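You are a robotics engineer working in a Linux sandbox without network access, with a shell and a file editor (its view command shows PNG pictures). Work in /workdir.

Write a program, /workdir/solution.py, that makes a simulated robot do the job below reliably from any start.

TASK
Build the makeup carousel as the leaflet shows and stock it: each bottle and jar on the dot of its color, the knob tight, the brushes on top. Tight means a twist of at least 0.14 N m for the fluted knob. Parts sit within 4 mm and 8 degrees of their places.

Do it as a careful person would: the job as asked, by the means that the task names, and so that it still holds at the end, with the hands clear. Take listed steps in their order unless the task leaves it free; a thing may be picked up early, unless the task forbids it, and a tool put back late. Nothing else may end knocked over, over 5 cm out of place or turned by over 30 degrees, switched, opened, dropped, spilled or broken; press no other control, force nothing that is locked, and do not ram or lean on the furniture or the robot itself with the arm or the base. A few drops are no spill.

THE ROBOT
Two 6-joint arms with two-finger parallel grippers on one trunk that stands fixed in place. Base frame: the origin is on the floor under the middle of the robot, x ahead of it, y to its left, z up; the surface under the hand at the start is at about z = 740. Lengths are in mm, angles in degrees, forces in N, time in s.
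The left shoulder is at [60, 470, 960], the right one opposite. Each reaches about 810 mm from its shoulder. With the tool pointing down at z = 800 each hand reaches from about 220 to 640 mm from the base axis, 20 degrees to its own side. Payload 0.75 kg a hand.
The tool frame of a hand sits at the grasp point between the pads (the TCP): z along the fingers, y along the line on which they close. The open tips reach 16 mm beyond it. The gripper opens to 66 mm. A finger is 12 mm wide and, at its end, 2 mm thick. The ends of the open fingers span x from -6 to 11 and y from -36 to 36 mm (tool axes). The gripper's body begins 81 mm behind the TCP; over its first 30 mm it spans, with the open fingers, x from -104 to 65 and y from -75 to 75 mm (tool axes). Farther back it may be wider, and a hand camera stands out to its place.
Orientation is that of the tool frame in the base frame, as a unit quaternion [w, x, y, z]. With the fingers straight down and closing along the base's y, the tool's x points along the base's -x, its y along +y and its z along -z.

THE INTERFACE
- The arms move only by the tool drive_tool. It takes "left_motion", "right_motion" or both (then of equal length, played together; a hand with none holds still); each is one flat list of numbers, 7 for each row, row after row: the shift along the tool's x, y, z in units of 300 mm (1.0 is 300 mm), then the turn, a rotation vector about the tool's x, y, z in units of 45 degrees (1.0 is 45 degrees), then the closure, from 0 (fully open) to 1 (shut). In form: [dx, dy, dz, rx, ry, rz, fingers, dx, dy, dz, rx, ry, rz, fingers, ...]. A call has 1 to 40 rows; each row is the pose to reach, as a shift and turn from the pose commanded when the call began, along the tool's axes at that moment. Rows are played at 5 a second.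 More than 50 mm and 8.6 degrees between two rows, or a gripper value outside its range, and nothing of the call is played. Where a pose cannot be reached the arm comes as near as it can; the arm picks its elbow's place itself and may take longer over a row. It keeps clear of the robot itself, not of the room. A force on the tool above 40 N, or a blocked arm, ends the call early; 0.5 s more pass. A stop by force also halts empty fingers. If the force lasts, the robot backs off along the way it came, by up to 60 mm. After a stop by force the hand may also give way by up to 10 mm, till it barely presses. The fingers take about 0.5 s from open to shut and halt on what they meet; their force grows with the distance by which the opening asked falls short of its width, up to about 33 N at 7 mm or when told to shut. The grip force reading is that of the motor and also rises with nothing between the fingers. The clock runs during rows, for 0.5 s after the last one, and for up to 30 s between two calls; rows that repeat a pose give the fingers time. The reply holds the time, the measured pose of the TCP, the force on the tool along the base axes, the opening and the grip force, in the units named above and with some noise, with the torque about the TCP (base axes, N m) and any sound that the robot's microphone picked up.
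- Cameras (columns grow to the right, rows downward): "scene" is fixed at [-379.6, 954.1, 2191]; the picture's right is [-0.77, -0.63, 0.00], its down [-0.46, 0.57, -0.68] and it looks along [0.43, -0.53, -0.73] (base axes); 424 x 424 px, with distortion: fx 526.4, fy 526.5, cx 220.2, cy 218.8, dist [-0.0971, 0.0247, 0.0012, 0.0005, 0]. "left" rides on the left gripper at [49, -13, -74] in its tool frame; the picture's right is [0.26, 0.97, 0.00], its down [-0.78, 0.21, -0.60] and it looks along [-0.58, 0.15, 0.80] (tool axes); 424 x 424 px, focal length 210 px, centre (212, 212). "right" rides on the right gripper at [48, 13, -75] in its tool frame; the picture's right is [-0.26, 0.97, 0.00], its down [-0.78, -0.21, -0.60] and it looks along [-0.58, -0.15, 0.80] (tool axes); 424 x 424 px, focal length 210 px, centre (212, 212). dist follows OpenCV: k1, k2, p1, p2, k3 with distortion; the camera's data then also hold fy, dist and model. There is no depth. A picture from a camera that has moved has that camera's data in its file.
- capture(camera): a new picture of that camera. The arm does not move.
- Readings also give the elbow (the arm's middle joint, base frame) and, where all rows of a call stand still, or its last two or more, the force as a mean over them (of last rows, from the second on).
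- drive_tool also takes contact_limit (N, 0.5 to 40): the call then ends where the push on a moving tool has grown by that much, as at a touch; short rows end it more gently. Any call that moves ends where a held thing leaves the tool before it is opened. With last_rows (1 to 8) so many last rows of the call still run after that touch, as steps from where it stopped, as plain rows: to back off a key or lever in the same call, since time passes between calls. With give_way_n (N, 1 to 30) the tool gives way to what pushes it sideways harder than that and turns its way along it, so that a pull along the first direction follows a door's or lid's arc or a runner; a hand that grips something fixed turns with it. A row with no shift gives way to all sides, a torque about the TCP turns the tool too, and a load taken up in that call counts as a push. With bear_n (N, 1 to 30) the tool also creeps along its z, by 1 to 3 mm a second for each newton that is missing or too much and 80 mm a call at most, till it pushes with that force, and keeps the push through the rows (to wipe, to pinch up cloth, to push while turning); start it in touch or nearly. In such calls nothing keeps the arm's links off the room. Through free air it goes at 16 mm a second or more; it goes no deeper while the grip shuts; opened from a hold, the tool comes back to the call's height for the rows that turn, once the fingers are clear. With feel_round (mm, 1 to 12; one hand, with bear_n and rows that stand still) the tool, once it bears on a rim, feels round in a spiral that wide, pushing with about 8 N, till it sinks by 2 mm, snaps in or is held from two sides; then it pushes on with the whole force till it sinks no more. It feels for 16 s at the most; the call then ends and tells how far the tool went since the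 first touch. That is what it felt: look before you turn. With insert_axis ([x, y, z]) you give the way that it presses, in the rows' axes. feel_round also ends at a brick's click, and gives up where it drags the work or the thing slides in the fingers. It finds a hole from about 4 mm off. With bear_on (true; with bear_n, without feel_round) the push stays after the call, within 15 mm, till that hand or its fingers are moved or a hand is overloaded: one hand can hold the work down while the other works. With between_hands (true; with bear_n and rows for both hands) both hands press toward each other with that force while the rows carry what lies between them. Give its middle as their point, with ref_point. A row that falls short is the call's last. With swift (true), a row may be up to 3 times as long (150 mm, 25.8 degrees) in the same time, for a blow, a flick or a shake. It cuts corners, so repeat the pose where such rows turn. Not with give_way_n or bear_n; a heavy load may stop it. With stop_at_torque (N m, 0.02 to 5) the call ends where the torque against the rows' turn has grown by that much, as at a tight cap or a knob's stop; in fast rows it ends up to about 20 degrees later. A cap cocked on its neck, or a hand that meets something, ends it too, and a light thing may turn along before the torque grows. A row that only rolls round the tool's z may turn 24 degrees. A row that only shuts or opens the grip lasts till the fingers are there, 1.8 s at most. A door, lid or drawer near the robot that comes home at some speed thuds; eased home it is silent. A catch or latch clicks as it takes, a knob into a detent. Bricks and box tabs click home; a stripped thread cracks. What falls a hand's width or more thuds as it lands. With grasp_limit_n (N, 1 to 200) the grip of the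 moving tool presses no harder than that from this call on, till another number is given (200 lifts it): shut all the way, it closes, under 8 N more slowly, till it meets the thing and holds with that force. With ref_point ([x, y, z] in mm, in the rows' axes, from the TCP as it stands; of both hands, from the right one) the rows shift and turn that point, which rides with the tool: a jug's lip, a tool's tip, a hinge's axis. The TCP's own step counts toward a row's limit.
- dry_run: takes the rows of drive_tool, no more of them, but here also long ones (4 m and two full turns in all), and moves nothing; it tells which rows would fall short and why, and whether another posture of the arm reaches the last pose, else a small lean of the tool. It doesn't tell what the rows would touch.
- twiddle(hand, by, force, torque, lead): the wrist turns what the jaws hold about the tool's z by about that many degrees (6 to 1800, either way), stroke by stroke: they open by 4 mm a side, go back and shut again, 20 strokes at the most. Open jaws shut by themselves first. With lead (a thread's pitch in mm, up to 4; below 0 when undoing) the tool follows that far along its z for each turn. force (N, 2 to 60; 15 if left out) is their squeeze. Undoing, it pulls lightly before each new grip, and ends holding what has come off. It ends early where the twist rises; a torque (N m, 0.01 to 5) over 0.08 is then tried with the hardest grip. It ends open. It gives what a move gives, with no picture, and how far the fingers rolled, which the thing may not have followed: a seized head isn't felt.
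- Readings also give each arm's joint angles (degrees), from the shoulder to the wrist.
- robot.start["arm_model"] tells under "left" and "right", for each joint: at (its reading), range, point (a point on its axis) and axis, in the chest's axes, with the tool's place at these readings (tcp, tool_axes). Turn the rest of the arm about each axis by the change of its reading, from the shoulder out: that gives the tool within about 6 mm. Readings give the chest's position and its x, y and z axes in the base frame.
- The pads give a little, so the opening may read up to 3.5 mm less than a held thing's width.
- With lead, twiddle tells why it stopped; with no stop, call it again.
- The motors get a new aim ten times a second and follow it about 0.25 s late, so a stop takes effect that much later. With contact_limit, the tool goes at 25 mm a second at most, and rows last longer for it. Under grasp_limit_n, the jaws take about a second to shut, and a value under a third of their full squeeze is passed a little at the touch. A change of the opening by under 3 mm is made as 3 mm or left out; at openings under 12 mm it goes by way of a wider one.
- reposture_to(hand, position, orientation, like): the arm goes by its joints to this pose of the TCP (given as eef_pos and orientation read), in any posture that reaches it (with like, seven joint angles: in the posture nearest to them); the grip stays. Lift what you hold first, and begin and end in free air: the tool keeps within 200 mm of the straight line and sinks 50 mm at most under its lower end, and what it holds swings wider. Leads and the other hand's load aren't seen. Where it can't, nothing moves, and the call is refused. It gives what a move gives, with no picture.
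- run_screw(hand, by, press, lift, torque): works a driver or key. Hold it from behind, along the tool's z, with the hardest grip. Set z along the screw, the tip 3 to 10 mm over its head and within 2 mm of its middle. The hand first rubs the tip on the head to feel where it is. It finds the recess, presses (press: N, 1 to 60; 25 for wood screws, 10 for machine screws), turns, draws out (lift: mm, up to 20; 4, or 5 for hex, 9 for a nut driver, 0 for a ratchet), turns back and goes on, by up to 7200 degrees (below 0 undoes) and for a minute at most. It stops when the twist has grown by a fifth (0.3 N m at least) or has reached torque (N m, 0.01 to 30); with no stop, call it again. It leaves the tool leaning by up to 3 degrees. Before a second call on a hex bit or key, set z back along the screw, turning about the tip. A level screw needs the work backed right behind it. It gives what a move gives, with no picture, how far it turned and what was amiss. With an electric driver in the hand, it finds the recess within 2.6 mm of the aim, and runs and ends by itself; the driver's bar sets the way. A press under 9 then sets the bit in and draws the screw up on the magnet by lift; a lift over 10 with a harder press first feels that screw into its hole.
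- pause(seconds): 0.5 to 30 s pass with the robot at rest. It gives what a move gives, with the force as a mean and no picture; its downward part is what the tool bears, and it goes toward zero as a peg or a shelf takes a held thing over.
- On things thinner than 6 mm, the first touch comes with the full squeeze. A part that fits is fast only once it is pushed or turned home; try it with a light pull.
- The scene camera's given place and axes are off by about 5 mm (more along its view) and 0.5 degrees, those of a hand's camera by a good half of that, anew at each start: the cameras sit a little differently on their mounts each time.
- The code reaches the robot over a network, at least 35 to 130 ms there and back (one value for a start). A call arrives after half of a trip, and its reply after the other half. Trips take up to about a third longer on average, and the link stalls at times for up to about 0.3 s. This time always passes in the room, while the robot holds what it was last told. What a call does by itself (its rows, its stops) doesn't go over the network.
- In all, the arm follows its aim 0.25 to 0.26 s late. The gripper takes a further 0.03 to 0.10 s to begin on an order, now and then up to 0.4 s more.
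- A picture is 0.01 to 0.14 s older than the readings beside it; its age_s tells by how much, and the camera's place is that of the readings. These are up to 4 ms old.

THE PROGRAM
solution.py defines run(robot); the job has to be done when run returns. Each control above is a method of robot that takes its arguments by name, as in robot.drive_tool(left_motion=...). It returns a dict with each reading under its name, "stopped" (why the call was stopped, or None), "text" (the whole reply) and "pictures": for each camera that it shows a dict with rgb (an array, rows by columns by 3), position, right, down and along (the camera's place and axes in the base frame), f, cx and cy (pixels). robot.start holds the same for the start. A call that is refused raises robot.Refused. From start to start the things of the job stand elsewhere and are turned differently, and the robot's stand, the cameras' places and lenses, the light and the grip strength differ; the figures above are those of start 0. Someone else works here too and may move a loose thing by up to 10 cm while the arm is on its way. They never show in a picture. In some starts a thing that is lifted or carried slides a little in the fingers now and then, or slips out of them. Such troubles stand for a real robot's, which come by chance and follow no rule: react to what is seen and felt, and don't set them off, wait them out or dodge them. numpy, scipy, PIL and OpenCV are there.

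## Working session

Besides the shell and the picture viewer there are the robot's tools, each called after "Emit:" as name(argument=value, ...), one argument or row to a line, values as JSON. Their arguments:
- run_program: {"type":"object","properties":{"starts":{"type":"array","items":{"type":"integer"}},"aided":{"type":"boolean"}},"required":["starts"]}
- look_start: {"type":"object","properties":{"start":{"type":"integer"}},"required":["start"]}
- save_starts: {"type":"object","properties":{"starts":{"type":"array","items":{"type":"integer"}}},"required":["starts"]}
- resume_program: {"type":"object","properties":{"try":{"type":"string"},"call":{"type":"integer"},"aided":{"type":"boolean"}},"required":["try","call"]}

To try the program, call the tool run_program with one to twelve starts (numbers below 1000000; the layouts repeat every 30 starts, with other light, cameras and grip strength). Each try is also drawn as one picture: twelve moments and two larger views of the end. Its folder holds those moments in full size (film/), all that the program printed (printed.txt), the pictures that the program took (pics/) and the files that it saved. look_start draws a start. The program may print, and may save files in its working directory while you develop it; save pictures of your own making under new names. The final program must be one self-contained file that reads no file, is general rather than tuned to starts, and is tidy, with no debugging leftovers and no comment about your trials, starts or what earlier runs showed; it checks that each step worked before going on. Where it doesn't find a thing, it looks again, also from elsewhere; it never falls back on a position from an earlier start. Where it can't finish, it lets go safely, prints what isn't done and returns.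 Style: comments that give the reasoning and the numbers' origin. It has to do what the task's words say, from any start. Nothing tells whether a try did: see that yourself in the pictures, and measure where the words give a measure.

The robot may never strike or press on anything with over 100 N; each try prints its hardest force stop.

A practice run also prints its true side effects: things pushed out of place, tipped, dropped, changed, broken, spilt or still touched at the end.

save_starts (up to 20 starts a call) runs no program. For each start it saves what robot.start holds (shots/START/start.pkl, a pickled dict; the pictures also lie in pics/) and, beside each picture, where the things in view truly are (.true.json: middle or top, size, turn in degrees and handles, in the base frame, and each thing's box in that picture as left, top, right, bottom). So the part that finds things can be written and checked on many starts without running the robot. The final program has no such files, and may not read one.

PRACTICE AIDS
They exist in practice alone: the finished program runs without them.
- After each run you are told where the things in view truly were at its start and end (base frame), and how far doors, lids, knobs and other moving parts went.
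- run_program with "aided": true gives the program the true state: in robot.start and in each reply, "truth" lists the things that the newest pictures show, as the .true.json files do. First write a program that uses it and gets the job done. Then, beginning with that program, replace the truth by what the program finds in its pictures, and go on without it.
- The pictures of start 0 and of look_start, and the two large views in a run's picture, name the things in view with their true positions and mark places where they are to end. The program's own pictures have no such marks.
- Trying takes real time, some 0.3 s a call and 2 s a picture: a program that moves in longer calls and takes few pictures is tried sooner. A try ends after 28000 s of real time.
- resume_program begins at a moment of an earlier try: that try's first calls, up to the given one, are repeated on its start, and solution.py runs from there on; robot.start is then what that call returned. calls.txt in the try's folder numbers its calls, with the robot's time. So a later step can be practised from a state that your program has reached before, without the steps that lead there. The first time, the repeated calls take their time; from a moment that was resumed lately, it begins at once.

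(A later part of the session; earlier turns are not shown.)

```bash
cd /workdir; cat src/j_plan.py
```

```text
# ------------------------------------------------------------------------------- planning

TRAVEL_Z = TABLE_Z + 145   # over the tallest loose thing, wherever someone may have put it
BRACE_GAP = 18
TILTS = (0, 10, 20, 28, 36, 44, 50, 53, 56, -12, -24)
REST_TILTS = (40, 50, 60, 75, 90)   # for a part that lies; from its axis, like TILTS

# A way to move a thing: the arm, the tool's pose in the thing's frame, and how far the fingers
# open to take it.
Plan = collections.namedtuple("Plan", "cost arm grasp opening")


def leaning(position, yaw, tilt):
    """A tool that points down, and tilt degrees toward yaw. Its camera is on the opposite side."""
    return pose(position, turn(2, yaw) @ turn(1, -tilt) @ POINTING_DOWN)


def facing(point, yaw, tilt, distance):
    """A leaning tool whose camera sees a point from some distance, a little short of the fingertips."""
    return leaning(point, yaw, tilt) @ pose(np.array([0.33, 0, -0.94]) * distance + (-48, 0, 75))


def turns(period):
    return range(0, 360, period or 15)


def moved_balls(T, balls):
    return np.c_[carry(T, balls[:, :3]), balls[:, 3]]


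def room_between(these, those):
    """The least distance between two sets of balls, in space or in a plane."""
    return (np.linalg.norm(these[:, None, :-1] - those[:, :-1], axis=-1) - these[:, -1:] - those[:, -1]).min()


def within_reach(side, T):
    """The pose T, drawn toward the shoulder as far as the arm needs."""
    wrist = T[:3, 3] - T[:3, 2] * HAND - SHOULDER[side]
    excess = norm(wrist[:2]) - np.sqrt(max(590 ** 2 - wrist[2] ** 2, 0))
    return shifted(T, -max(excess, 0) * unit(wrist * (1, 1, 0)))


class Planner:
    """Chooses grasps and ways that the arms can reach and that touch nothing."""

    def __init__(self, world, arms):
        self.world, self.arms = world, arms
        self.keep_clear = []   # discs (spot, radius) on which nothing is to be parked

    def nearer_arm(self, spot):
        return min(self.arms, key=lambda arm: norm(spot - SHOULDER[arm.side][:2]))

    def clearance(self, arm, q, gap, apart=(), load=None):
        """The room round an arm in a posture, and round its load (kind, pose in the tool's frame).
        apart lists the things and arms that don't count."""
        balls = arm.balls(q, gap)
        # The fingertips may come close to the table top; the rest of the hand may not.
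        body = balls[balls[:, 3] > 0]
        least = min((body[:, 2] - body[:, 3]).min() - TABLE_Z, balls[:, 2].min() - TABLE_Z + 10)
        # The robot keeps clear of itself by its readings, not by where the hand truly is.
        least = min(least, room_to_stand(moved_balls(chain(arm.side, q)[0], hand_balls(arm.side, round(gap)))))
        if load:
            balls = np.vstack([balls, moved_balls(arm.calibration.tool(q) @ load[1], load[0].balls)])
        for other in self.arms:
            if other is not arm and other not in apart:
                least = min(least, room_between(balls, other.balls(other.q, other.gap)) - 10)
        return min(least, self.world.clearance(balls, apart))

    def posture_cost(self, arm, T, lift, mass):
        """How awkward it is for an arm to come straight down to T from lift mm above."""
        postures = [arm.calibration.reading_for(raised(T, by)) for by in (0, lift)]
        cost = sum(strain(q) for q in postures)
        return cost if cost < np.inf and gravity_load(arm.side, postures[0], mass)[1] < SHOULDER_LIMIT else np.inf

    def crowding(self, arm, T, gap, apart):
        """How close the hand comes to other things on its way down to T, as a cost."""
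        room = min(self.clearance(arm, arm.reading_for(raised(T, by)), gap, [*apart, *self.arms]) for by in (3, 18, 35))
        return np.inf if room < 2.5 else 3 * max(0, 1 - room / 14) ** 2

    def lift_over(self, seat):
        return max(TRAVEL_Z - seat.T[2, 3], seat.entry + 25, 35)

    def grasps(self, arm, thing, seat):
        """The tool's poses, in a thing's frame, in which an arm might hold it: (cost, pose)."""
        grip = thing.kind.grip
        if thing.lies:
            # The tool slants toward the thing's foot, so that it can also hold it upright.
            down = heading(-thing.T[2, :2])
            for tilt, way in itertools.product(REST_TILTS, (1, -1)):
                yield 0.0, leaning(grip.points[0], down + 90 - 90 * way, tilt * way) @ pose(-PAD)
            return
        tilts = [tilt for tilt in TILTS if tilt >= grip.tilt - 24 or seat.host is None]
        for point, yaw, tilt in itertools.product(grip.points, turns(grip.period), tilts):
            if not grip.period:   # one of the turns is to point straight away from the shoulder
                yaw += heading(carry(thing.T, point)[:2] - SHOULDER[arm.side][:2]) - yaw_of(thing.T)
            # A tool that leans backward hides the seat from its camera. A deep grip is the safer.
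            cost = (max(tilt, 0) / 40) ** 2 + (min(tilt - grip.tilt * bool(seat.host), 0) / 18) ** 2 + 2 * (tilt > 45)
            cost += 0.1 * (point[2] - grip.points[0][2])
            # At the very end of the reach, the fingers' last millimetres have to do.
            yield cost, leaning(point, yaw, tilt) @ pose(-PAD - UP * 4 * (tilt > 45))

    def plan(self, thing, seat, lift=None):
        """The cheapest way to take a thing to a seat, or None. With lift, it only rises so far."""
        width, options, known = thing.kind.grip.width, [], {}
        opening = min(OPEN, width + (13 if thing.kind is DIVIDER else 22))

        def cached(function, arm, T, *more):
            key = (function, arm, *np.round(T[:3].ravel(), 2), more[0])
            if key not in known:
                known[key] = function(arm, T, *more)
            return known[key]

        for arm in self.arms:
            for cost, grasp in self.grasps(arm, thing, seat):
                T = thing.T @ grasp
                cost += sum(3 * np.exp(-(norm(offset(T, tried)) / 22) ** 2) for tried in thing.tried)
                cost += self.posture_cost(arm, T, lift or max(TRAVEL_Z - thing.T[2, 3], 35), thing.kind.mass)
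                if thing.kind is FOOT:   # it is best pushed with a pad, not dragged by their friction
                    cost += 1.5 - 1.5 * abs(T[:2, 1] @ unit(seat.T[:2, 3] - thing.spot))
                if cost < np.inf:
                    for end in (seat.turned(by).T @ grasp for by in turns(seat.period)):
                        total = cost + 1.5 * cached(self.posture_cost, arm, end, lift or self.lift_over(seat), thing.kind.mass)
                        if total < np.inf:
                            options.append((Plan(total, arm, grasp, opening), T, end))
        best = None
        for plan, T, end in sorted(options, key=lambda option: option[0].cost):
            if best and plan.cost >= best.cost:
                break
            cost = plan.cost + cached(self.crowding, plan.arm, T, opening, [thing])
            if cost < (best.cost if best else np.inf):
                cost += cached(self.crowding, plan.arm, end, width + 9, [thing])
                if cost < (best.cost if best else np.inf):
                    best = plan._replace(cost=cost)
        return best

    def best_turn(self, arm, seat, lift=None):
        """The seat, turned so that the arm best brings what it holds there; None if it can't."""
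        thing, offers = arm.held, []
        for by in turns(seat.period):
            turned = seat.turned(by)
            T = turned.T @ inverse(thing.local)
            cost = 1.5 * self.posture_cost(arm, T, lift or self.lift_over(seat), arm.mass)
            if cost < np.inf:
                offers.append((cost + self.crowding(arm, T, thing.kind.grip.width + 9, [thing]), turned))
        cost, turned = min(offers, key=lambda offer: offer[0], default=(np.inf, None))
        return turned if cost < np.inf else None

    def viewpoint(self, arm, point, distance, turned):
        """A pose from which an arm's camera sees a point from above, some distance away. The hand
        is turned by about so many degrees from pointing away from its shoulder."""
        outward, offers = heading(point[:2] - SHOULDER[arm.side][:2]), []
        for yaw, tilt, farther in itertools.product(range(-180, 180, 30), (-20, -5, 10, 25), (0, 50)):
            T = facing(point, yaw, tilt, distance + farther)
            T = raised(T, max(0, TRAVEL_Z + 20 - T[2, 3]))
            cost = (wrap(yaw - turned - outward) / 60) ** 2 + (tilt / 30) ** 2 + farther / 25
            offers.append((cost + strain(arm.calibration.reading_for(T)), T))
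        for cost, T in sorted(offers, key=lambda offer: offer[0]):
            if cost < np.inf and self.clearance(arm, arm.reading_for(T), OPEN, self.arms) > 15:
                return T
        return within_reach(arm.side, leaning((*point[:2], TRAVEL_Z + 110), outward, 30))

    def lookout(self, helper, arm, seat):
        """A pose from which a helper sees the face of the divider that an arm holds over a seat, all
        the way down, or None."""
        swept = np.vstack([arm.balls(arm.reading_for(raised(arm.T, -by)), arm.gap) for by in (0, 60, 120)])
        point, offers = carry(seat.T, (-10, 0, 105)), []
        for yaw, tilt, distance in itertools.product(turns(0), (20, 35, 50), (230, 280, 330)):
            T, edge_on = facing(point, yaw, tilt, distance), np.cos(np.radians(yaw - yaw_of(seat.T))) ** 2
            if edge_on < 0.7:
                cost = 3 * edge_on + ((tilt - 35) / 20) ** 2 + distance / 80
                offers.append((cost + strain(helper.calibration.reading_for(T)), T))
        for cost, T in sorted(offers, key=lambda offer: offer[0]):
            if cost < np.inf:
                q = helper.reading_for(T)
                if self.clearance(helper, q, OPEN) > 25 and room_between(helper.balls(q, OPEN), swept) > 35:
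                    return T
        return None

    def brace(self, arm):
        """How an arm can pinch the outer end of a divider, clear of a hand that turns the knob:
        the divider and the tool's pose in its frame."""
        def profile(balls):
            return np.c_[np.linalg.norm(balls[:, :2], axis=1), balls[:, 2:]]

        on_knob = raised(self.world.one(DECK).T, DECK_FLOOR + 29) @ leaning((0, 0, 0), 0, 0) @ pose(-PAD)
        swept, offers = hand_balls(arm.side, 40), []
        for divider, tilt in itertools.product(self.world.all(DIVIDER), range(10, 55, 5)):
            grasp = leaning((36, 0, 42), 0, -tilt) @ pose(-PAD)
            postures = [arm.calibration.reading_for(divider.T @ grasp @ pose((0, 0, -back))) for back in (0, 35, 70)]
            cost = sum(strain(q) for q in postures)
            if cost < np.inf:
                room = min(self.clearance(arm, q, BRACE_GAP, [divider, *self.arms]) for q in postures)
                balls = moved_balls(inverse(on_knob), arm.balls(postures[0], BRACE_GAP))
                spare = room_between(profile(balls), profile(swept))
                if room > 3 and spare > 8:
                    offers.append((cost + 10 / room + 30 / spare, divider, grasp))
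        if not offers:
            raise Trouble("the %s hand cannot hold the carousel" % arm.side)
        return min(offers, key=lambda offer: offer[0])[1:]

    def route(self, arm, goal):
        """Readings that take an arm, with what it holds, up, over everything and down to a pose."""
        load = arm.held and (arm.held.kind, arm.held.local)
        lowest = hand_balls(arm.side, round(arm.gap))
        lowest = np.vstack([lowest, moved_balls(load[1], load[0].balls)]) if load else lowest

        def room(q):
            return self.clearance(arm, q, arm.gap, [arm.held], load)

        def over(T, height):
            balls = moved_balls(T, lowest)
            return within_reach(arm.side, raised(T, max(0, height - (balls[:, 2] - balls[:, 3]).min())))

        offers = []
        for height, inward in itertools.product(TRAVEL_Z + np.array([0, 30, 60, 95, 130]), (0, 60, 120)):
            a, b = over(arm.T, height), over(goal, height)
            across = swing(arm.reading_for(a), arm.reading_for(b))
            if inward:   # a swing bulges away from the shoulder; this draws its middle in
                middle = arm.calibration.tool((across[0] + across[-1]) / 2)
                drawn = shifted(middle, inward * unit((SHOULDER[arm.side] - middle[:3, 3]) * (1, 1, 0)))
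                drawn = arm.calibration.reading_for(drawn)
                if strain(drawn) == np.inf:
                    continue
                bend = np.sin(np.pi * eased(len(across)))
                across = list(across + np.outer(bend, drawn - (across[0] + across[-1]) / 2))
            readings = across
            if norm(offset(arm.T, a)) > 4:
                readings = arm.straight(arm.T, a, 30) + readings
            if norm(offset(b, goal)) > 0.1:
                readings = readings + arm.straight(b, goal, 30)
            between = [(p + q) / 2 for p, q in zip(across, across[1:])]
            offers.append((min(room(q) for q in across + between), readings))
            if offers[-1][0] > 14:
                break
        least, readings = max(offers, key=lambda offer: offer[0])
        if least < 4:
            raise Trouble("no free way for the %s arm" % arm.side)
        return readings

    def parking(self, thing, mover, taker, avoid=()):
        """Seats on the bare table, the best first, that one arm reaches and another reaches with ease."""
        spots = np.mgrid[220:660:15.0, -640:640:15.0].reshape(2, -1).T
        discs = [t.disc for t in self.world.loose() if t is not thing] + [*self.keep_clear, *avoid]
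        room = np.min([np.linalg.norm(spots - at, axis=1) - radius for at, radius in discs], 0)
        room = np.minimum(room, self.world.table.room(spots) + 15) - thing.kind.radius
        spots, room = spots[room > 28], room[room > 28]
        costs = np.maximum(0, 1 - room / 70) * 3 + np.linalg.norm(spots - thing.spot, axis=1) / 400
        for arm, far in ((mover, 620), (taker, 530)):
            reach = np.linalg.norm(spots - SHOULDER[arm.side][:2], axis=1)
            costs += (np.maximum(0, reach - far) ** 2 + np.maximum(0, 280 - reach) ** 2) / 45 ** 2
        seats = []
        for spot in spots[np.argsort(costs)]:
            if all(norm(spot - seat.T[:2, 3]) > 40 for seat in seats) and len(seats) < 10:
                seats.append(Seat(None, upright(*spot, TABLE_Z)))
        return seats

    def stowage(self, thing, seat=None, avoid=()):
        """A plan and a parking place, off the discs to avoid, where a thing then stands; or None.
        With a seat, an arm has to be able to take it on from there to that."""
        mover = self.nearer_arm(thing.spot)
        for taker in self.arms[::-1] if seat else [mover]:
            for parking in self.parking(thing, mover, taker, avoid):
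                plan = self.plan(thing, parking)
                with thing.supposed(parking.T):
                    if plan and (not seat or self.plan(thing, seat)):
                        return plan, parking
        return None

    def relaying(self, thing):
        """Like stowage, for a toppled thing that cannot be stood up from where it is: it is laid
        down in the open, with its foot pointing away from an arm or across that arm's way."""
        mover, middle = self.nearer_arm(thing.spot), thing.ball[0] * (1, 1, 0)
        for parking, across in itertools.product(self.parking(thing, mover, mover), (90, -90, 180)):
            at = parking.T[:3, 3] * (1, 1, 0)
            across += heading(at - SHOULDER[mover.side]) - heading(thing.T[:2, 2])
            parking = Seat(None, shifted(spun(thing.T, across, middle), at - middle), 360)
            plan = self.plan(thing, parking)
            with thing.supposed(parking.T):
                if plan and self.stowage(thing):
                    return plan, parking
        return None

    def site(self):
        """Where to build: a spot that both arms reach well and that few things have to leave.
        Returns it and these things, and keeps the foot's way there clear from now on."""
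        foot, offers = self.world.one(FOOT), []
        for spot in [foot.spot, *np.mgrid[310:480:10.0, -160:100:10.0].reshape(2, -1).T]:
            left, right = (norm(spot - SHOULDER[side][:2]) for side in ("left", "right"))
            # The right arm sets most parts and needs to point straight down over the middle.
            cost = (max(0, right - 520) / 22) ** 2 + (max(0, left - 580) / 35) ** 2
            if spot[0] < 310 or right > 545 or cost > 25 or self.world.table.room(spot) < FOOT.radius - 5:
                continue
            lane = np.linspace(foot.spot, spot, 12)
            blockers = []
            for t in self.world.loose():
                beside_lane = np.linalg.norm(lane - t.spot, axis=1).min() - t.kind.radius - FOOT.radius
                beside_rim = norm(spot - t.spot) - t.kind.radius - TURNTABLE.radius
                # The ring and the turntable are gone by the time the carousel is wide. The knob
                # and the brushes are taken from beside it when it is tall.
                needed = -np.inf if t.kind in (RING, TURNTABLE) else 45 if t.kind in (KNOB, BRUSH) else 22
                if t is not foot and (beside_lane < 8 + t.kind.height / 8 or beside_rim < needed):
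                    blockers.append(t)
                    cost += {EMPTY_RACK: np.inf, TURNTABLE: 6, DECK: 3}.get(t.kind, 1)
            discs = [(at, FOOT.radius) for at in lane] + [(spot, TURNTABLE.radius + 25)]
            offers.append((cost + norm(spot - foot.spot) / 300, spot, discs, blockers))
        cost, *choice = min(offers, key=lambda offer: offer[0], default=(np.inf,))
        if cost == np.inf:
            raise Trouble("no room for the carousel within reach of both arms")
        spot, self.keep_clear, blockers = choice
        return spot, blockers
```

```bash
cd /workdir; cat src/i_world.py; cat dev/slip.py
```

```text
# ------------------------------------------------------------------------- the world model

class Thing:
    """A part and where it is: on the table, on another thing, or in a hand (its parent)."""

    def __init__(self, kind, T, parent=None):
        self.kind, self.name = kind, kind.name
        self.seat = None   # where it has been built in
        self.home = None   # for a part that cannot stand by itself: where it can be put back
        self.tried = []    # the tool's poses in which it could not be taken
        self.put(T, parent)

    def put(self, T, parent=None):
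        self.parent = parent
        self.local = T if parent is None else inverse(parent.T) @ T

    @contextlib.contextmanager
    def supposed(self, T):
        """For planning ahead: meanwhile it is taken to be at T."""
        before = self.parent, self.local
        self.put(T)
        yield
        self.parent, self.local = before

    def slide(self, T):
        """Moves it toward a pose as far as it goes by sliding and turning on what it rests on."""
        level = unturned(self.T)
        d = offset(self.T @ level, T @ level)
        self.put(shifted(spun(self.T, d[5]), (*d[:2], 0)), self.parent)

    @property
    def T(self):
        return self.local if self.parent is None else self.parent.T @ self.local

    @property
    def spot(self):
        return self.T[:2, 3]

    @property
    def lies(self):
        return lean_of(self.T) > 45

    @property
    def ball(self):
        """The middle and the radius of a ball that holds it."""
        return carry(self.T, UP * self.kind.height / 2), np.hypot(self.kind.radius, self.kind.height / 2)

    @property
    def disc(self):
        """The middle and the radius of the patch of table that it takes up."""
        middle, radius = self.ball
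        return middle[:2], radius if self.lies else self.kind.radius

    def depth(self, T):
        """How far the fingertips of a tool at T reach below its top."""
        return carry(self.T, self.kind.balls[:, :3])[:, 2].max() - carry(T, PAD)[2] + 9


class Seat(collections.namedtuple("Seat", "host local period entry guide play chamfer",
                                  defaults=(0, 0.0, None, 1.3, 6.5))):
    """A place where a part is to go: its pose on a host (None for the table), after what turn the
    part fits again (0: any), how far above the seat it first touches, the thing to aim by, from
    how far aside the part still finds its way in, and how deep it may sink on a miss."""

    @property
    def T(self):
        return self.local if self.host is None else self.host.T @ self.local

    @property
    def inside(self):
        """Below this height, the part is past the chamfers."""
        return self.entry - min(self.chamfer, self.entry / 2)

    def turned(self, degrees):
        return self._replace(local=spun(self.local, degrees))


class Table:
    """Where the table top is bare, as two pictures at least show, and where something tall stands."""
    CELL = 5.0
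    CORNER = np.array([100.0, -850.0])

    def __init__(self, pictures, things):
        cells = np.moveaxis(np.mgrid[:170, :340], 0, -1) * self.CELL + self.CORNER
        votes = np.zeros(cells.shape[:2], int)
        for p in pictures:
            points = carry(inverse(p.camera), np.insert(cells, 2, TABLE_Z, axis=-1))
            pixels = p.project(points)
            shown = p.shows(pixels) & (points[..., 2] > 50)
            u, v = np.moveaxis(np.rint(pixels).astype(int) * shown[..., None], -1, 0)
            votes += shown & (likeness(p.tints[v, u], "table") > 0.5)
        known = np.any([np.linalg.norm(cells - t.spot, axis=-1) < t.kind.radius + 12 for t in things], 0)
        speck = np.ones((3, 3), np.uint8)
        other = cv2.morphologyEx((~known & (votes < 2)).astype(np.uint8), cv2.MORPH_OPEN, speck)
        # Toward the robot the table just ends. Elsewhere the leaflet or a wall stands in the way.
        tall = (~known & (votes < 1) & ((cells[..., 0] > 480) | (cells[..., 1] < -560))).astype(np.uint8)
        tall = cv2.morphologyEx(tall, cv2.MORPH_OPEN, np.ones((7, 7), np.uint8))
        self.bare, self.open = (cv2.distanceTransform(1 - m, cv2.DIST_L2, 5) * self.CELL for m in (other, tall))

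    def read(self, layer, points):
        i = np.clip(np.rint((points[..., :2] - self.CORNER) / self.CELL).astype(int), 0, np.array(layer.shape) - 1)
        return layer[i[..., 0], i[..., 1]]

    def room(self, spots):
        """How far the table reaches round each spot."""
        return self.read(self.bare, spots)

    def distance(self, points):
        """How far points are from the walls and the leaflet, which is 270 mm high."""
        apart = self.read(self.open, points)
        return np.where(points[:, 1] < -560, apart, np.maximum(apart, points[:, 2] - 1020))


def room_to_stand(balls):
    """How far balls are from the robot's plate, and from the wide foot and the tower of each arm.
    The sizes are those at which dry_run finds the way barred."""
    x, y, z, radius = balls.T
    off_axis = np.hypot(x - 60, np.abs(y) - 470)
    parts = ((x - 172, z - 835), (off_axis - 109, z - 895), (off_axis - 76, z - 1020))
    return (np.max(parts, 1) - radius).min()


class World:
    """All that is known of the things on the table."""

    def __init__(self):
        self.things = []
        self.table = None

    def loose(self):
        return [t for t in self.things if t.parent is None]

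    def clearance(self, balls, apart=(), enough=30.0):
        """The least distance between balls and anything but the table top and the things apart."""
        least = min(enough, room_to_stand(balls), (self.table.distance(balls[:, :3]) - balls[:, 3]).min())
        for thing in self.things:
            if thing not in apart:
                middle, radius = thing.ball
                near = balls[np.linalg.norm(balls[:, :3] - middle, axis=1) - balls[:, 3] < radius + least]
                if len(near):
                    gaps = thing.kind.shape.distance(carry(inverse(thing.T), near[:, :3])) - near[:, 3]
                    least = min(least, gaps.min())
        return least

    def one(self, kind):
        return self.all(kind)[0]

    def all(self, kind):
        return [t for t in self.things if t.kind is kind]

    def riders(self, thing):
        return [t for t in self.things if t.parent is thing]

    def shape(self, thing):
        """What a thing is looked for by. The rack is mostly hidden by its dividers, so they count
        too. So does the turntable's column, which is much nearer to a camera above."""
        if thing.kind is EMPTY_RACK:
            return rack_shape([t.local for t in self.riders(thing)])
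        if any(t.kind is COLUMN and t.seat for t in self.riders(thing)):
            return thing.kind.shape.joined(COLUMN.shape, FLOOR)
        return thing.kind.shape

    def in_the_way(self, thing, camera):
        """The shapes, with their poses in the camera's frame, that may hide some of a thing."""
        def cone(t):
            middle, radius = t.ball
            ray = middle - camera[:3, 3]
            return unit(ray), np.arcsin(min(1.0, radius / norm(ray)))

        (way, width), back = cone(thing), inverse(camera)
        return [(t.kind.shape, back @ t.T) for t in self.things
                if t is not thing and not (t.parent is thing and thing.kind is EMPTY_RACK)
                and np.arccos(np.clip(cone(t)[0] @ way, -1, 1)) < cone(t)[1] + width]

    def best_views(self, thing, pictures):
        weights = [thing.kind.colour_score(p, thing.spot[None], 2)[1][0] for p in pictures]
        return [pictures[i] for i in np.argsort(weights)[::-1] if weights[i] > 0.1]

    def find_turn(self, thing, pictures, turns, span, pivot=None):
        """Gives a thing the one of some turns at which its edges best agree with the pictures."""
        poses = [spun(thing.T, by, pivot) for by in turns]
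        if pictures and len(poses) > 1:
            shape = self.shape(thing)
            scores = [[score for score, _ in p.search(shape, inverse(p.camera) @ poses, span)] for p in pictures]
            thing.put(poses[np.sum(scores, 0).argmax()], thing.parent)

    def sight(self, thing, picture, span, spreads=(6, 6, 6, 2, 2, 5)):
        """Fits a thing to a picture, up to span pixels from where it is expected. The spreads of
        its pose hold in the base's axes."""
        shape, others = self.shape(thing), self.in_the_way(thing, picture.camera)
        expected = inverse(picture.camera) @ thing.T
        (_, start), = picture.search(shape, [expected], span, others)
        return picture.fit(shape, expected, firmness(spreads, unturned(thing.T)), others, start=start)

    def sight_among(self, thing, picture, poses, span, prior):
        """The best fit of a thing near any of many poses."""
        shape, others = self.shape(thing), self.in_the_way(thing, picture.camera)
        poses = inverse(picture.camera) @ poses
        results = picture.search(shape, poses, span, others)
        best = np.argsort([-score for score, _ in results])[:6]
        return max((picture.fit(shape, poses[i], prior, others, start=results[i][1]) for i in best), key=evidence)

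    def locate(self, thing, pictures, may_lie=False):
        """Puts a thing where the pictures show one on the table. Returns whether they do."""
        kind, before, offers = thing.kind, thing.T, []
        taken = [(t.disc[0], t.kind.radius) for t in self.things
                 if thing not in (t, t.parent) and t.T[2, 3] < TABLE_Z + 30]
        ways = [(kind, [np.eye(4)])] + TOPPLED.get(kind, []) * may_lie + [(RACK, QUARTERS)] * (kind is EMPTY_RACK)
        for finder, rests in ways:
            turns = np.arange(0, max(kind.period, 1) if finder is kind else 90, min(6, 300 / kind.radius))
            spots = finder.likely_spots(pictures, taken, 5, before[:2, 3])
            for (score, spot), rest in itertools.product(spots, rests):
                if score > max(0.25, 0.6 * spots[0][0]):
                    thing.put(upright(*spot, TABLE_Z) @ rest)
                    views = self.best_views(thing, pictures)[:3]
                    self.find_turn(thing, views[:2], turns, finder.doubt, (*spot, 0))
                    fits = [self.sight(thing, p, finder.doubt) for p in views]
                    merit = score * np.mean([fit.match for fit in fits] or [0]) ** 2
                    if merit < 0.2:
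                        continue
                    if may_lie:
                        thing.slide(views[0].camera @ fits[0].T)
                    if may_lie and kind in TOPPLED:   # its edges alone hardly tell one end from the other
                        merit *= np.mean([p.paint_match(kind.shape, f.T, kind.height) for p, f in zip(views, fits)])
                    offers.append((merit, thing.T))
        thing.put(max(offers, key=lambda offer: offer[0], default=(0, before))[1])
        return bool(offers)

    def search(self, kinds, pictures):
        """Starts anew, with a thing of each kind that the pictures show. Returns the kinds that they don't."""
        earlier, self.things, missing = {t.kind: t.T for t in self.things}, [], []
        for kind in kinds:
            thing = Thing(kind, earlier.get(kind, np.eye(4)))
            if self.locate(thing, pictures):
                self.things.append(thing)
            else:
                missing.append(kind)
        return missing

    def dot_colours(self, pictures):
        """The tint of the dot in each of the turntable's pockets."""
        turntable, tints = self.one(TURNTABLE), []
        for at, _ in POCKETS:
            points, seen = np.c_[polygon(6, at), np.full(24, FLOOR + 0.5)], []
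            for p in pictures:
                T = inverse(p.camera) @ turntable.T
                pixels = p.project(carry(T, points))
                shown = p.shows(pixels) & (carry(T, points)[:, 2] > 30)
                for shape, where in [(TURNTABLE.shape, T), *self.in_the_way(turntable, p.camera)]:
                    shown &= shape.cast(carry(inverse(where) @ T, points), inverse(where)[:3, 3], -0.4)[0] < 0
                u, v = np.rint(pixels[shown]).astype(int).T
                seen += list(p.tints[v, u])
            tints.append(np.median(seen, 0) if seen else None)
        return tints

    def refine(self, pictures, own_fingers):
        """Fits the calibrations and the places of the things to the edges in all pictures."""
        views = {t: self.best_views(t, pictures) for t in self.things}
        for rough in (True, False):
            sightings = [Sighting(p.calibration, p.q, t, self.sight(t, p, t.kind.doubt if rough else 1))
                         for t in views for p in views[t]]
            places = {t: t.T for t in self.things}
            misses = adjust(own_fingers + [s for s in sightings if s.fit.match > 0.55], places)
            for thing, T in places.items():
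                thing.put(upright(*T[:2, 3], TABLE_Z, yaw_of(T)))
        return misses

    def unpack_rack(self):
        """From now on, the dividers are things of their own."""
        rack = self.one(RACK)
        rack.kind = EMPTY_RACK
        for slot in RACK_SLOTS:
            self.things.append(Thing(DIVIDER, rack.T @ slot, rack))
            self.things[-1].home = Seat(rack, slot, 180, 16, rack)
def run(robot):
    def body(robot):
        rs=np.random.RandomState(int(abs(np.asarray(robot.start['pictures']['scene']['rgb']).sum()))%10**6);done=set()
        class Slippy(Job):
            def pick(s,thing,plan):
                Job.pick(s,thing,plan);arm=plan.arm
                p={BRUSH:.2,DIVIDER:.25,KNOB:.4,COLUMN:.4,DECK:.3,FOOT:0}.get(thing.kind,.12)
                if thing not in done and rs.rand()<p:
                    done.add(thing);h=rs.uniform(10,40) if rs.rand()<.65 else rs.uniform(40,110)
                    s.log('TEST drop',thing.name,round(h),round(180-lean_of(plan.grasp)))
                    T=arm.T;depth=thing.depth(T);arm.line(raised(T,h),20);arm.open_to(arm.gap+7);held,arm.held=arm.held,None
                    try: arm.line(raised(T,max(h+20,depth+12)),20)
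                    finally: arm.held=held;arm.shut()
        Slippy.__qualname__='Slippy';globals()['Slippy']=Slippy
        job=Slippy(robot)
        for phase in (job.build,job.leave):
            try: phase()
            except Trouble as trouble: print("Giving up: %s."%trouble)
        print("Not done: "+"; ".join(job.undone()) if job.undone() else "The carousel is built and stocked.")
    harness(robot,body)
```

```bash
cd /workdir; cat src/g_arm.py src/h_find.py
```

```text
# -------------------------------------------------------------------------------- motion

OPEN = 66.0
PAD = np.array([1.5, 0.0, 8.0])   # the middle of the pads, in the tool's frame
STIFFNESS = np.array([0.75, 4.6, 4.0, 1.4, 0.65, 0.18])   # N m for a degree between aim and reading
# Friction: by how many degrees each joint's aim leads its reading at rest (row 0), while it
# moves up (row 1) and while it moves down (row -1), and how much a short move of it scatters.
LEAD = np.array([[0, -0.15, 0, 0, 0, 0], [0.1, 0.95, 0.45, 0.35, 0.22, 0.2], [-0.1, 0.15, -0.45, -0.35, -0.22, -0.2]])
SHOULDER_LEAD = (0, -0.1, -0.22)   # in the same rows: what each N m of the arm's own weight adds
SHOULDER_LIMIT = 11.6   # N m of weight; under more, the shoulder does not rise
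SCATTER = np.array([0.06, 0.15, 0.15, 0.2, 0.13, 0.15])


class Trouble(Exception):
    """A step did not work; the message says how."""


class Arm:
    """One arm. It takes true poses, and makes up for its readings' errors and its friction."""

    def __init__(self, robot, side):
        self.robot, self.side = robot, side
        self.calibration = Calibration(side)
        self.closure = 0.0
        self.held = None
        self.skew = None   # while it watches the other hand: the shift that makes the two see alike
        self.mate = None
        self.note(robot.start)
        self.aim = self.q.copy()
        self.bias = np.zeros(6)   # what the last moves needed on top of LEAD

    def note(self, reply):
        self.reply = reply
        self.q = read_joints(self.side, reply)
        self.gap = reply[self.side + "_finger_gap"]
        if self.mate and self.mate.reply is not reply:   # an arm at rest creeps by millimetres
            self.mate.note(reply)

    @property
    def T(self):
        return self.calibration.tool(self.q)

    @property
    def watcher(self):
        """The arm whose camera best shows how this one's load meets its seat."""
        return self if self.mate.skew is None else self.mate

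    @property
    def mass(self):
        return self.held.kind.mass if self.held else 0.0

    def balls(self, q, gap):
        """Balls that fill the hand and the forearm."""
        T, joints = self.calibration.tool(q), chain(self.side, self.calibration.true_joints(q))[1]
        hand = hand_balls(self.side, round(gap))
        forearm = np.c_[np.linspace(joints[3], joints[2], 8), np.full(8, 40)]
        return np.vstack([np.c_[carry(T, hand[:, :3]), hand[:, 3]], forearm])

    def reading_for(self, T):
        q = self.calibration.reading_for(T)
        if q is None:
            raise Trouble("the %s arm cannot reach there" % self.side)
        return q

    def lead(self, q, ways):
        weight = gravity_load(self.side, q)
        lead = LEAD[ways, np.arange(6)] + self.bias - (gravity_load(self.side, q, self.mass) - weight) / STIFFNESS
        lead[1] = min(lead[1] + SHOULDER_LEAD[ways[1]] * weight[1], 69.8 - q[1])   # its range ends at 70
        return lead

    def play(self, aims, **options):
        """Plays joint aims as rows. Returns False if the robot ended the call early."""
        # Within the limits for a row. Under a heavy load, haste reads as a force and stops the call.
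        steps, longest = [self.aim], 40 if self.mass < 0.2 else 16
        for aim in aims:
            d = offset(chain(self.side, steps[-1])[0], chain(self.side, aim)[0])
            rolls = np.array_equal(steps[-1][:5], aim[:5])
            n = 1 + int(max(norm(d[:3]) / longest, norm(d[3:]) / (16 if rolls else 7.5)))
            steps += list(np.linspace(steps[-1], aim, n + 1)[1:])
        # Twenty rows turn by less than half a circle, so their rotation vectors stay unambiguous.
        for first in range(1, len(steps), 20):
            start, batch = chain(self.side, self.aim)[0], steps[first:first + 20]
            rows = [np.r_[offset(start, chain(self.side, aim)[0]) / np.repeat((300, 45), 3), self.closure]
                    for aim in batch]
            try:
                self.note(self.robot.drive_tool(**{self.side + "_motion": np.ravel(rows).tolist()}, **options))
            except self.robot.Refused as refusal:
                raise Trouble("a move was refused (%s)" % refusal)
            if self.reply["stopped"] or "out of reach" in self.reply["text"]:
                self.take_aim()
                return False
            self.aim = batch[-1]
        return True

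    def take_aim(self):
        """Rows count from the commanded pose. Where a call has left that unknown, this sets it."""
        self.aim = self.q.copy()
        reading = [self.reply[self.side + name] for name in ("_eef_pos", "_orientation", "_joint angles")]
        with contextlib.suppress(self.robot.Refused):
            self.note(self.robot.reposture_to(hand=self.side, **dict(zip(("position", "orientation", "like"), reading))))

    @property
    def grips(self):
        # The pads give by up to 3.5 mm, and by 1.3 mm on the thin dividers.
        return self.held is not None and self.gap > max(self.held.kind.grip.width - 5, 1.2)

    def track(self, readings, free=True):
        """Leads the joints through a list of readings. In free air, it learns from how they follow."""
        aims, before, ways, runs, self.skew = [], self.q, np.zeros(6, int), np.zeros(6), None
        for q in readings:
            step = np.where(np.abs(q - before) > 0.03, q - before, 0)
            runs = np.where(step * ways < 0, 0, runs) + np.abs(step)
            ways = np.where(step != 0, np.sign(step).astype(int), ways)
            before = before + step
            aims.append(q + self.lead(q, ways))
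        finished = self.play(aims + aims[-1:])
        if self.held and not self.grips:
            raise Trouble("the %s slipped out of the fingers" % self.held.name)
        if not finished:
            raise Trouble("the %s arm was stopped" % self.side)
        if free:
            self.bias += 0.5 * np.clip(readings[-1] - self.q, -1, 1) * (ways != 0)

    def straight(self, A, B, step):
        """Readings along the straight way between two poses, with a gentle start and end."""
        d = offset(A, B)
        n = 2 + int(1.5 * max(norm(d[:3]) / step, norm(d[3:]) / 7))
        return [self.reading_for(A @ nudge(d * share)) for share in eased(n)]

    def line(self, T, step=25, free=True):
        self.track(self.straight(self.T, T, step), free)

    def settle(self, T, point, spreads, tries=8):
        """Corrects until a point that rides with the tool is where it would be with the tool at T,
        to within spreads (shifts and turns in the base's axes)."""
        frame = pose(point, T[:3, :3].T)
        for attempt in range(tries + 1):
            miss = offset(self.T @ frame, T @ frame) / spreads
            # That is five times the scatter of a move, and more force than friction feigns.
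            if attempt and miss[2] * spreads[2] < -5 and self.reply[self.side + "_force"][2] > 7:
                self.relax()
                raise Trouble("the %s hand has come down on something" % self.side)
            if norm(miss) < 1 or attempt == tries:
                return
            J = transfer(inverse(frame)) @ jacobian(self.side, self.q) / np.array(spreads)[:, None]
            # Each joint that moves adds its scatter, so as few as possible are to move.
            offers = []
            for chosen in itertools.product((0, 1), repeat=6):
                A = J * chosen
                step = np.linalg.solve(A.T @ A + np.eye(6) / 4, A.T @ miss)
                offers.append((norm(miss - A @ step) ** 2 + norm(A * SCATTER) ** 2, step))
            self.track([self.q + min(offers[1:], key=lambda offer: offer[0])[1]])

    def roll(self, angle):
        """Rolls the downward hand to an angle. Returns the twist (N m) that the wrist then bears,
        its own friction included: the mean of what its lag and the torque reading tell."""
        for step in np.linspace(self.aim[5], angle, 2 + int(abs(angle - self.aim[5]) / 160))[1:]:
            if not self.play([np.r_[self.aim[:5], step]] * 2):
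                raise Trouble("the %s wrist was stopped" % self.side)
        return ((self.aim[5] - self.q[5]) * STIFFNESS[5] + self.reply[self.side + "_torque"][2]) / 2

    def open_to(self, gap):
        if abs(self.closure - (1 - min(gap, OPEN) / OPEN)) > 0.01:
            self.closure = 1 - min(gap, OPEN) / OPEN
            self.play([self.aim] * 2)

    def shut(self):
        self.closure = 1.0
        self.play([self.aim] * 2, grasp_limit_n=200)

    def relax(self):
        """Stops pressing on what the hand has met."""
        self.play([self.q + self.lead(self.q, np.zeros(6, int))] * 2)

    def look(self):
        picture = Picture(self.robot.capture(camera=self.side)["pictures"][self.side], self.calibration, self.q)
        picture.cover_fingers(self.gap)
        if self.skew is not None:
            picture.skew = self.skew
        return picture


def eased(n):
    return (1 - np.cos(np.pi * np.arange(1, n + 1) / n)) / 2


def swing(a, b):
    """Readings between two postures, by the joints."""
    n = 2 + int(1.5 * np.max(np.abs(b - a) / (4, 4, 5, 7, 7, 7)))
    return [a + (b - a) * share for share in eased(n)]


# ------------------------------------------------------------------------ finding things

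# Where the pads go on a part, how wide it is there, and the turns at which they lie flat on it
# (a period as for parts). The fingertips reach 9 mm lower than these points. With the tool's best
# tilt, its camera sees past the part's top to its foot.
Grip = collections.namedtuple("Grip", "points width period tilt", defaults=[0])


class Kind:
    """A sort of part. It looks the same after a turn by its period; 0 means that it is round.
    Its mass (kg) is what an arm has to bear, and its lead the point that enters its seat first."""

    def __init__(self, name, shape, radius, height, period=0, grip=None, mass=0.05, proxy=None, lead=(0, 0, 0)):
        self.name, self.shape, self.radius, self.height, self.period = name, shape, radius, height, period
        self.grip, self.mass, self.lead = grip, mass, lead
        self.proxy = proxy or shape   # what its colours are looked for with
        self.doubt = 12 if proxy else 4   # px by which the colours alone may misplace it

    def balls(self):
        """Points all over it, as balls without a radius."""
        points = self.shape.edges(np.array([1e4, 0, 0]))[:, :3]
        low = points * (1, 1, 0)
        points = np.vstack([points, low, low * 0.5])
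        _, first = np.unique(np.rint(points / (4 + self.radius / 7)), axis=0, return_index=True)
        return np.c_[points[first], np.zeros(len(first))]

    @functools.cache
    def pattern(self, slant):
        """Points on the part and on the table round it, with their paints and weights, for an eye
        that lies toward +x, slant degrees from straight above. They hold for any turn of the part."""
        R = turn(1, slant)
        middle = UP * self.height / 2
        eye = middle + R[:, 2] * 420
        half = 1.25 * np.hypot(self.radius, self.height / 2 * R[0, 2]) + 8
        u, v = np.meshgrid(*[np.linspace(-half, half, 41)] * 2)
        rays = middle + np.outer(u, R[:, 0]) + np.outer(v, R[:, 1]) - eye
        ground = eye - rays * (eye[2] / rays[:, 2:])
        names = np.array([str(paint) for paint, _, _ in self.proxy.solids] + ["ground"])
        casts = [self.proxy.cast(ground @ turn(2, yaw), eye @ turn(2, yaw)) for yaw in (0, 30, 60, 90)]
        seen = np.array([names[which] for which, _ in casts])
        paints = np.where((seen == seen[0]).all(0), seen[0], "None")
        away = cv2.distanceTransform((seen == "ground").all(0).reshape(u.shape).astype(np.uint8), cv2.DIST_L2, 3)
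        away = away.ravel() * half / 20
        paints[(paints == "ground") & ((away < 3) | (away > 8 + half / 20))] = "None"
        points = ground + casts[0][1][:, None] * (eye - ground)
        groups = {p: np.flatnonzero(paints == p) for p in sorted(set(paints) - {"None"})}
        shares = {p: np.sqrt(len(i)) for p, i in groups.items() if p != "ground"}
        shares["ground"] = 0.4 * sum(shares.values())
        pattern = []
        for paint, i in groups.items():
            share = shares[paint] / sum(shares.values())
            i = i[np.random.RandomState(0).permutation(len(i))[:int(4 + 60 * share)]]
            pattern.append((paint, points[i], share))
        return pattern

    def colour_score(self, picture, spots, thinning=1):
        """For each spot on the table: how much the picture looks as if the part stood there
        (0 to 1), and how much that view counts."""
        camera = picture.camera
        back = inverse(camera)
        feet = np.c_[spots, np.full(len(spots), TABLE_Z)]
        to_eye = camera[:3, 3] - feet - UP * self.height / 2
        distance = np.linalg.norm(to_eye, axis=1)
        slants = 10 * np.rint(np.degrees(np.arccos(to_eye[:, 2] / distance)) / 10).astype(int)
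        middles = carry(back, feet + UP * self.height / 2)
        in_view = (middles[:, 2] > 30) & (np.abs(middles[:, :2]).max(1) < middles[:, 2] + self.radius)
        score, cover = np.zeros((2, len(spots)))
        for slant in np.unique(slants[in_view & (slants <= 60)]):
            i = np.flatnonzero(in_view & (slants == slant))
            toward = unit(to_eye[i] * (1, 1, 0))
            axes = np.stack([toward, np.cross(UP, toward), toward * 0 + UP], 1) @ camera[:3, :3]
            for paint, points, share in self.pattern(int(slant)):
                pixels = picture.project(carry(back, feet[i])[:, None] + points[::thinning] @ axes)
                shown = picture.shows(pixels)
                u, v = np.moveaxis(np.rint(pixels).astype(int) * shown[..., None], -1, 0)
                # A geometric mean over the paints, so that each of them has to be there.
                alike = ((likeness(picture.tints[v, u], paint) * shown).sum(1) + 0.03) / (shown.sum(1) + 0.1)
                score[i] += share * np.log(np.maximum(alike, 0.01))
                cover[i] += share * shown.mean(1)
        return np.exp(score) * (cover > 0), np.clip(2 * cover - 1, 0, 1) * np.minimum(350 / distance, 1.5) ** 2

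    def likely_spots(self, pictures, taken=(), count=1, last=(0, 0)):
        """The spots on the table, clear of the (spot, radius) that are taken, where the pictures
        together best show the part: (score, spot). Its last known spot is looked at first."""
        def agreement(spots, thinning):
            scores, weights = np.moveaxis([self.colour_score(p, spots, thinning) for p in pictures], 1, 0)
            return (scores * weights).sum(0) / (weights.sum(0) + 0.03 * len(pictures))

        def grid(middle, half, step):
            x, y = np.meshgrid(*(m + np.arange(-(h // step), h // step + 1) * step for m, h in zip(middle, half)))
            return np.c_[x.ravel(), y.ravel()]

        step = 4 + self.radius // 4
        spots = grid((455, 0), (305, 700), step)   # all that the arms reach of the table
        for at, radius in taken:
            spots = spots[np.linalg.norm(spots - at, axis=1) > self.radius + radius - 6]
        rough, found = agreement(spots, 4), []
        seeds = [last] if np.linalg.norm(spots - last, axis=1).min() < step else []
        for _ in range(count):
            seeds.append(spots[rough.argmax()])
            rough[np.linalg.norm(spots - seeds[-1], axis=1) < 2 * self.radius] = -1
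        for spot in seeds:
            for _ in range(3):   # uphill, until the best spot is no longer at the grid's border
                near = grid(spot, (step, step), step / 5)
                scores = agreement(near, 1)
                spot, moved = near[scores.argmax()], np.abs(near[scores.argmax()] - spot).max()
                if moved < 0.7 * step:
                    break
            if all(norm(spot - other) > step / 4 for _, other in found):
                found.append((scores.max(), spot))
        return sorted(found, key=lambda offer: -offer[0])


def lump(paint, radius, z0, z1):
    s = Shape()
    s.solid(paint, prism(polygon(radius), z0, z1))
    return s


def rack_proxy():
    s = lump("pink", 40, 30, 80)
    s.solid(None, prism(rectangle(104, 116), 0, 20))
    return s


FOOT = Kind("foot", foot_shape(), 75, 52, 0, Grip([(0, 0, 38)], 16, 0), 0.0)   # it is never lifted
RING = Kind("glide ring", ring_shape(), 28, 12, 0, Grip([(0, 0, 10.5)], 56, 0))
TURNTABLE = Kind("turntable", turntable_shape(), 113, 38, 360, Grip([(0, 0, 19)], 24, 90), 0.35)
JARS = [Kind(p + " jar", jar_shape(p), 20.4, 40, 0, Grip([(0, 0, 29)], 40.8, 0)) for p in ("yellow", "teal")]
LACQUERS = [Kind(p + " lacquer", lacquer_shape(p), 15, 74, 0, Grip([(0, 0, 56)], 16.2, 0)) for p in ("purple", "red")]
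PERFUME = Kind("perfume", bottle_shape("blue", 45, 23.4, 56, "gold", 79), 26, 79, 180, Grip([(0, 0, 71)], 19, 0))
FOUNDATIONS = [Kind(p + " foundation", bottle_shape(p, 27.3, 27.3, 59.4, "black", 83), 20, 83, 90,
                    Grip([(0, 0, 75)], 19, 0)) for p in ("tan", "brown")]
COLUMN = Kind("column", column_shape(), 24, 122, 90, Grip([(0, 0, 82)], 46, 90), 0.1)
DIVIDER = Kind("divider", divider_shape(), 44, 100, 360, Grip([(-16, 0, 80), (-20, 0, 88)], 4, 180, 13), lead=(-44, 0, 0))
DECK = Kind("deck", deck_shape(), 70, 20, 90, Grip([(*at, 17.5) for at in CUPS], 30, 0), 0.12)
KNOB = Kind("knob", knob_shape(), 14.8, 37, 0, Grip([(0, 0, 26)], 29.6, 0))
BRUSH = Kind("brush", brush_shape(), 17.3, 70, 0, Grip([(0, 0, 57)], 34.8, 0, 15))
RACK = Kind("rack", rack_shape(RACK_SLOTS), 70, 104, 180, proxy=rack_proxy())
EMPTY_RACK = Kind("rack", rack_shape(), 78, 20, 360, proxy=lump("rack", 52, 0, 20))
# In the order of the search: a thing that has the colours of another comes after it.
KIT = [TURNTABLE, FOOT, DECK, RACK, PERFUME, *LACQUERS, *JARS, *FOUNDATIONS, *[BRUSH] * 4, RING, COLUMN, KNOB]


QUARTERS = [upright(0, 0, 0, yaw) for yaw in range(0, 360, 90)]


def toppled(kind, paint, middles, height, rolls=(0,), slope=0):
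    """How a part lies once it has fallen over. It is looked for by the paint that it has round a
    point, one of middles mm up its axis, which is then height mm above the table. Returns a kind
    that stands for this patch of paint, and the part's poses in that kind's frame."""
    patch = Kind(kind.name, kind.shape, height, 2 * height, proxy=lump(paint, 0.9 * height, 0, 1.8 * height))
    return patch, [quarter @ pose(UP * height, turn(1, 90 - slope) @ turn(2, roll)) @ pose(-UP * middle)
                   for quarter, roll, middle in itertools.product(QUARTERS, rolls, middles)]


TOPPLED = {PERFUME: [toppled(PERFUME, "blue", [28], 11.7, [90]), toppled(PERFUME, "blue", [28], 22.5)],
           COLUMN: [toppled(COLUMN, "white", [36, 66], 22.5, [0, 34, 56])],
           KNOB: [toppled(KNOB, "gold", [24], 14.5)],
           BRUSH: [toppled(BRUSH, "bristle", [58], 16.6, slope=5)],
           **{kind: [toppled(kind, kind.name.split()[0], [middle], height)] for kinds, middle, height in
              ((JARS, 16, 20), (LACQUERS, 19, 15), (FOUNDATIONS, 30, 13.7)) for kind in kinds}}


# ----------------------------------------------------------------------------- the survey

LANDMARKS = [FOOT, TURNTABLE, DECK, PERFUME, *LACQUERS, FOUNDATIONS[0]]   # none is like anything else


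def finger_sighting(pictures, gap):
    """Where the camera sits on its mount. The fingers are all that stays sharp in a mean picture."""
    first = pictures[0]
    mean = Picture(dict(first.data, rgb=np.mean([p.data["rgb"] for p in pictures], 0)), first.calibration, first.q)
    fit = mean.fit(fingers_shape(gap), inverse(camera_mount(first.calibration.side)),
                   firmness(Calibration.SPREAD[12:]), reaches=(24, 16, 10, 6, 4, 3, 2, 1.5, 1.5))
    if fit.match < 0.7:
        raise Trouble("a hand camera does not show its fingers where they should be")
    return Sighting(first.calibration, first.q, None, fit)


def colour_sightings(pictures):
    """Rough bearings of the landmarks, picture by picture, for a first calibration."""
    sightings, places = [], {}
    for kind in LANDMARKS:
        found = [(*kind.likely_spots([p])[0], p) for p in pictures]
        scores, spots = np.array([f[0] for f in found]), np.array([f[1] for f in found])
        # Uncalibrated views of one thing lie up to some 60 mm apart.
        friends = (np.linalg.norm(spots[:, None] - spots, axis=2) < 60) & (scores > 0.5)
        group = np.flatnonzero(friends[(friends @ scores ** 4).argmax()])
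        if len(group) < 2:
            continue
        places[kind] = upright(*spots[group].mean(0), TABLE_Z)
        for i in group:
            p = found[i][2]
            T = inverse(p.camera) @ upright(*spots[i], TABLE_Z)
            ray = unit(inverse(T)[:3, 3])
            info = np.zeros((6, 6))
            info[:3, :3] = (np.eye(3) - 0.99 * np.outer(ray, ray)) / 4.0 ** 2
            sightings.append(Sighting(p.calibration, p.q, kind, Fit(T, info, 1.0, 1.0)))
    return sightings, places
```

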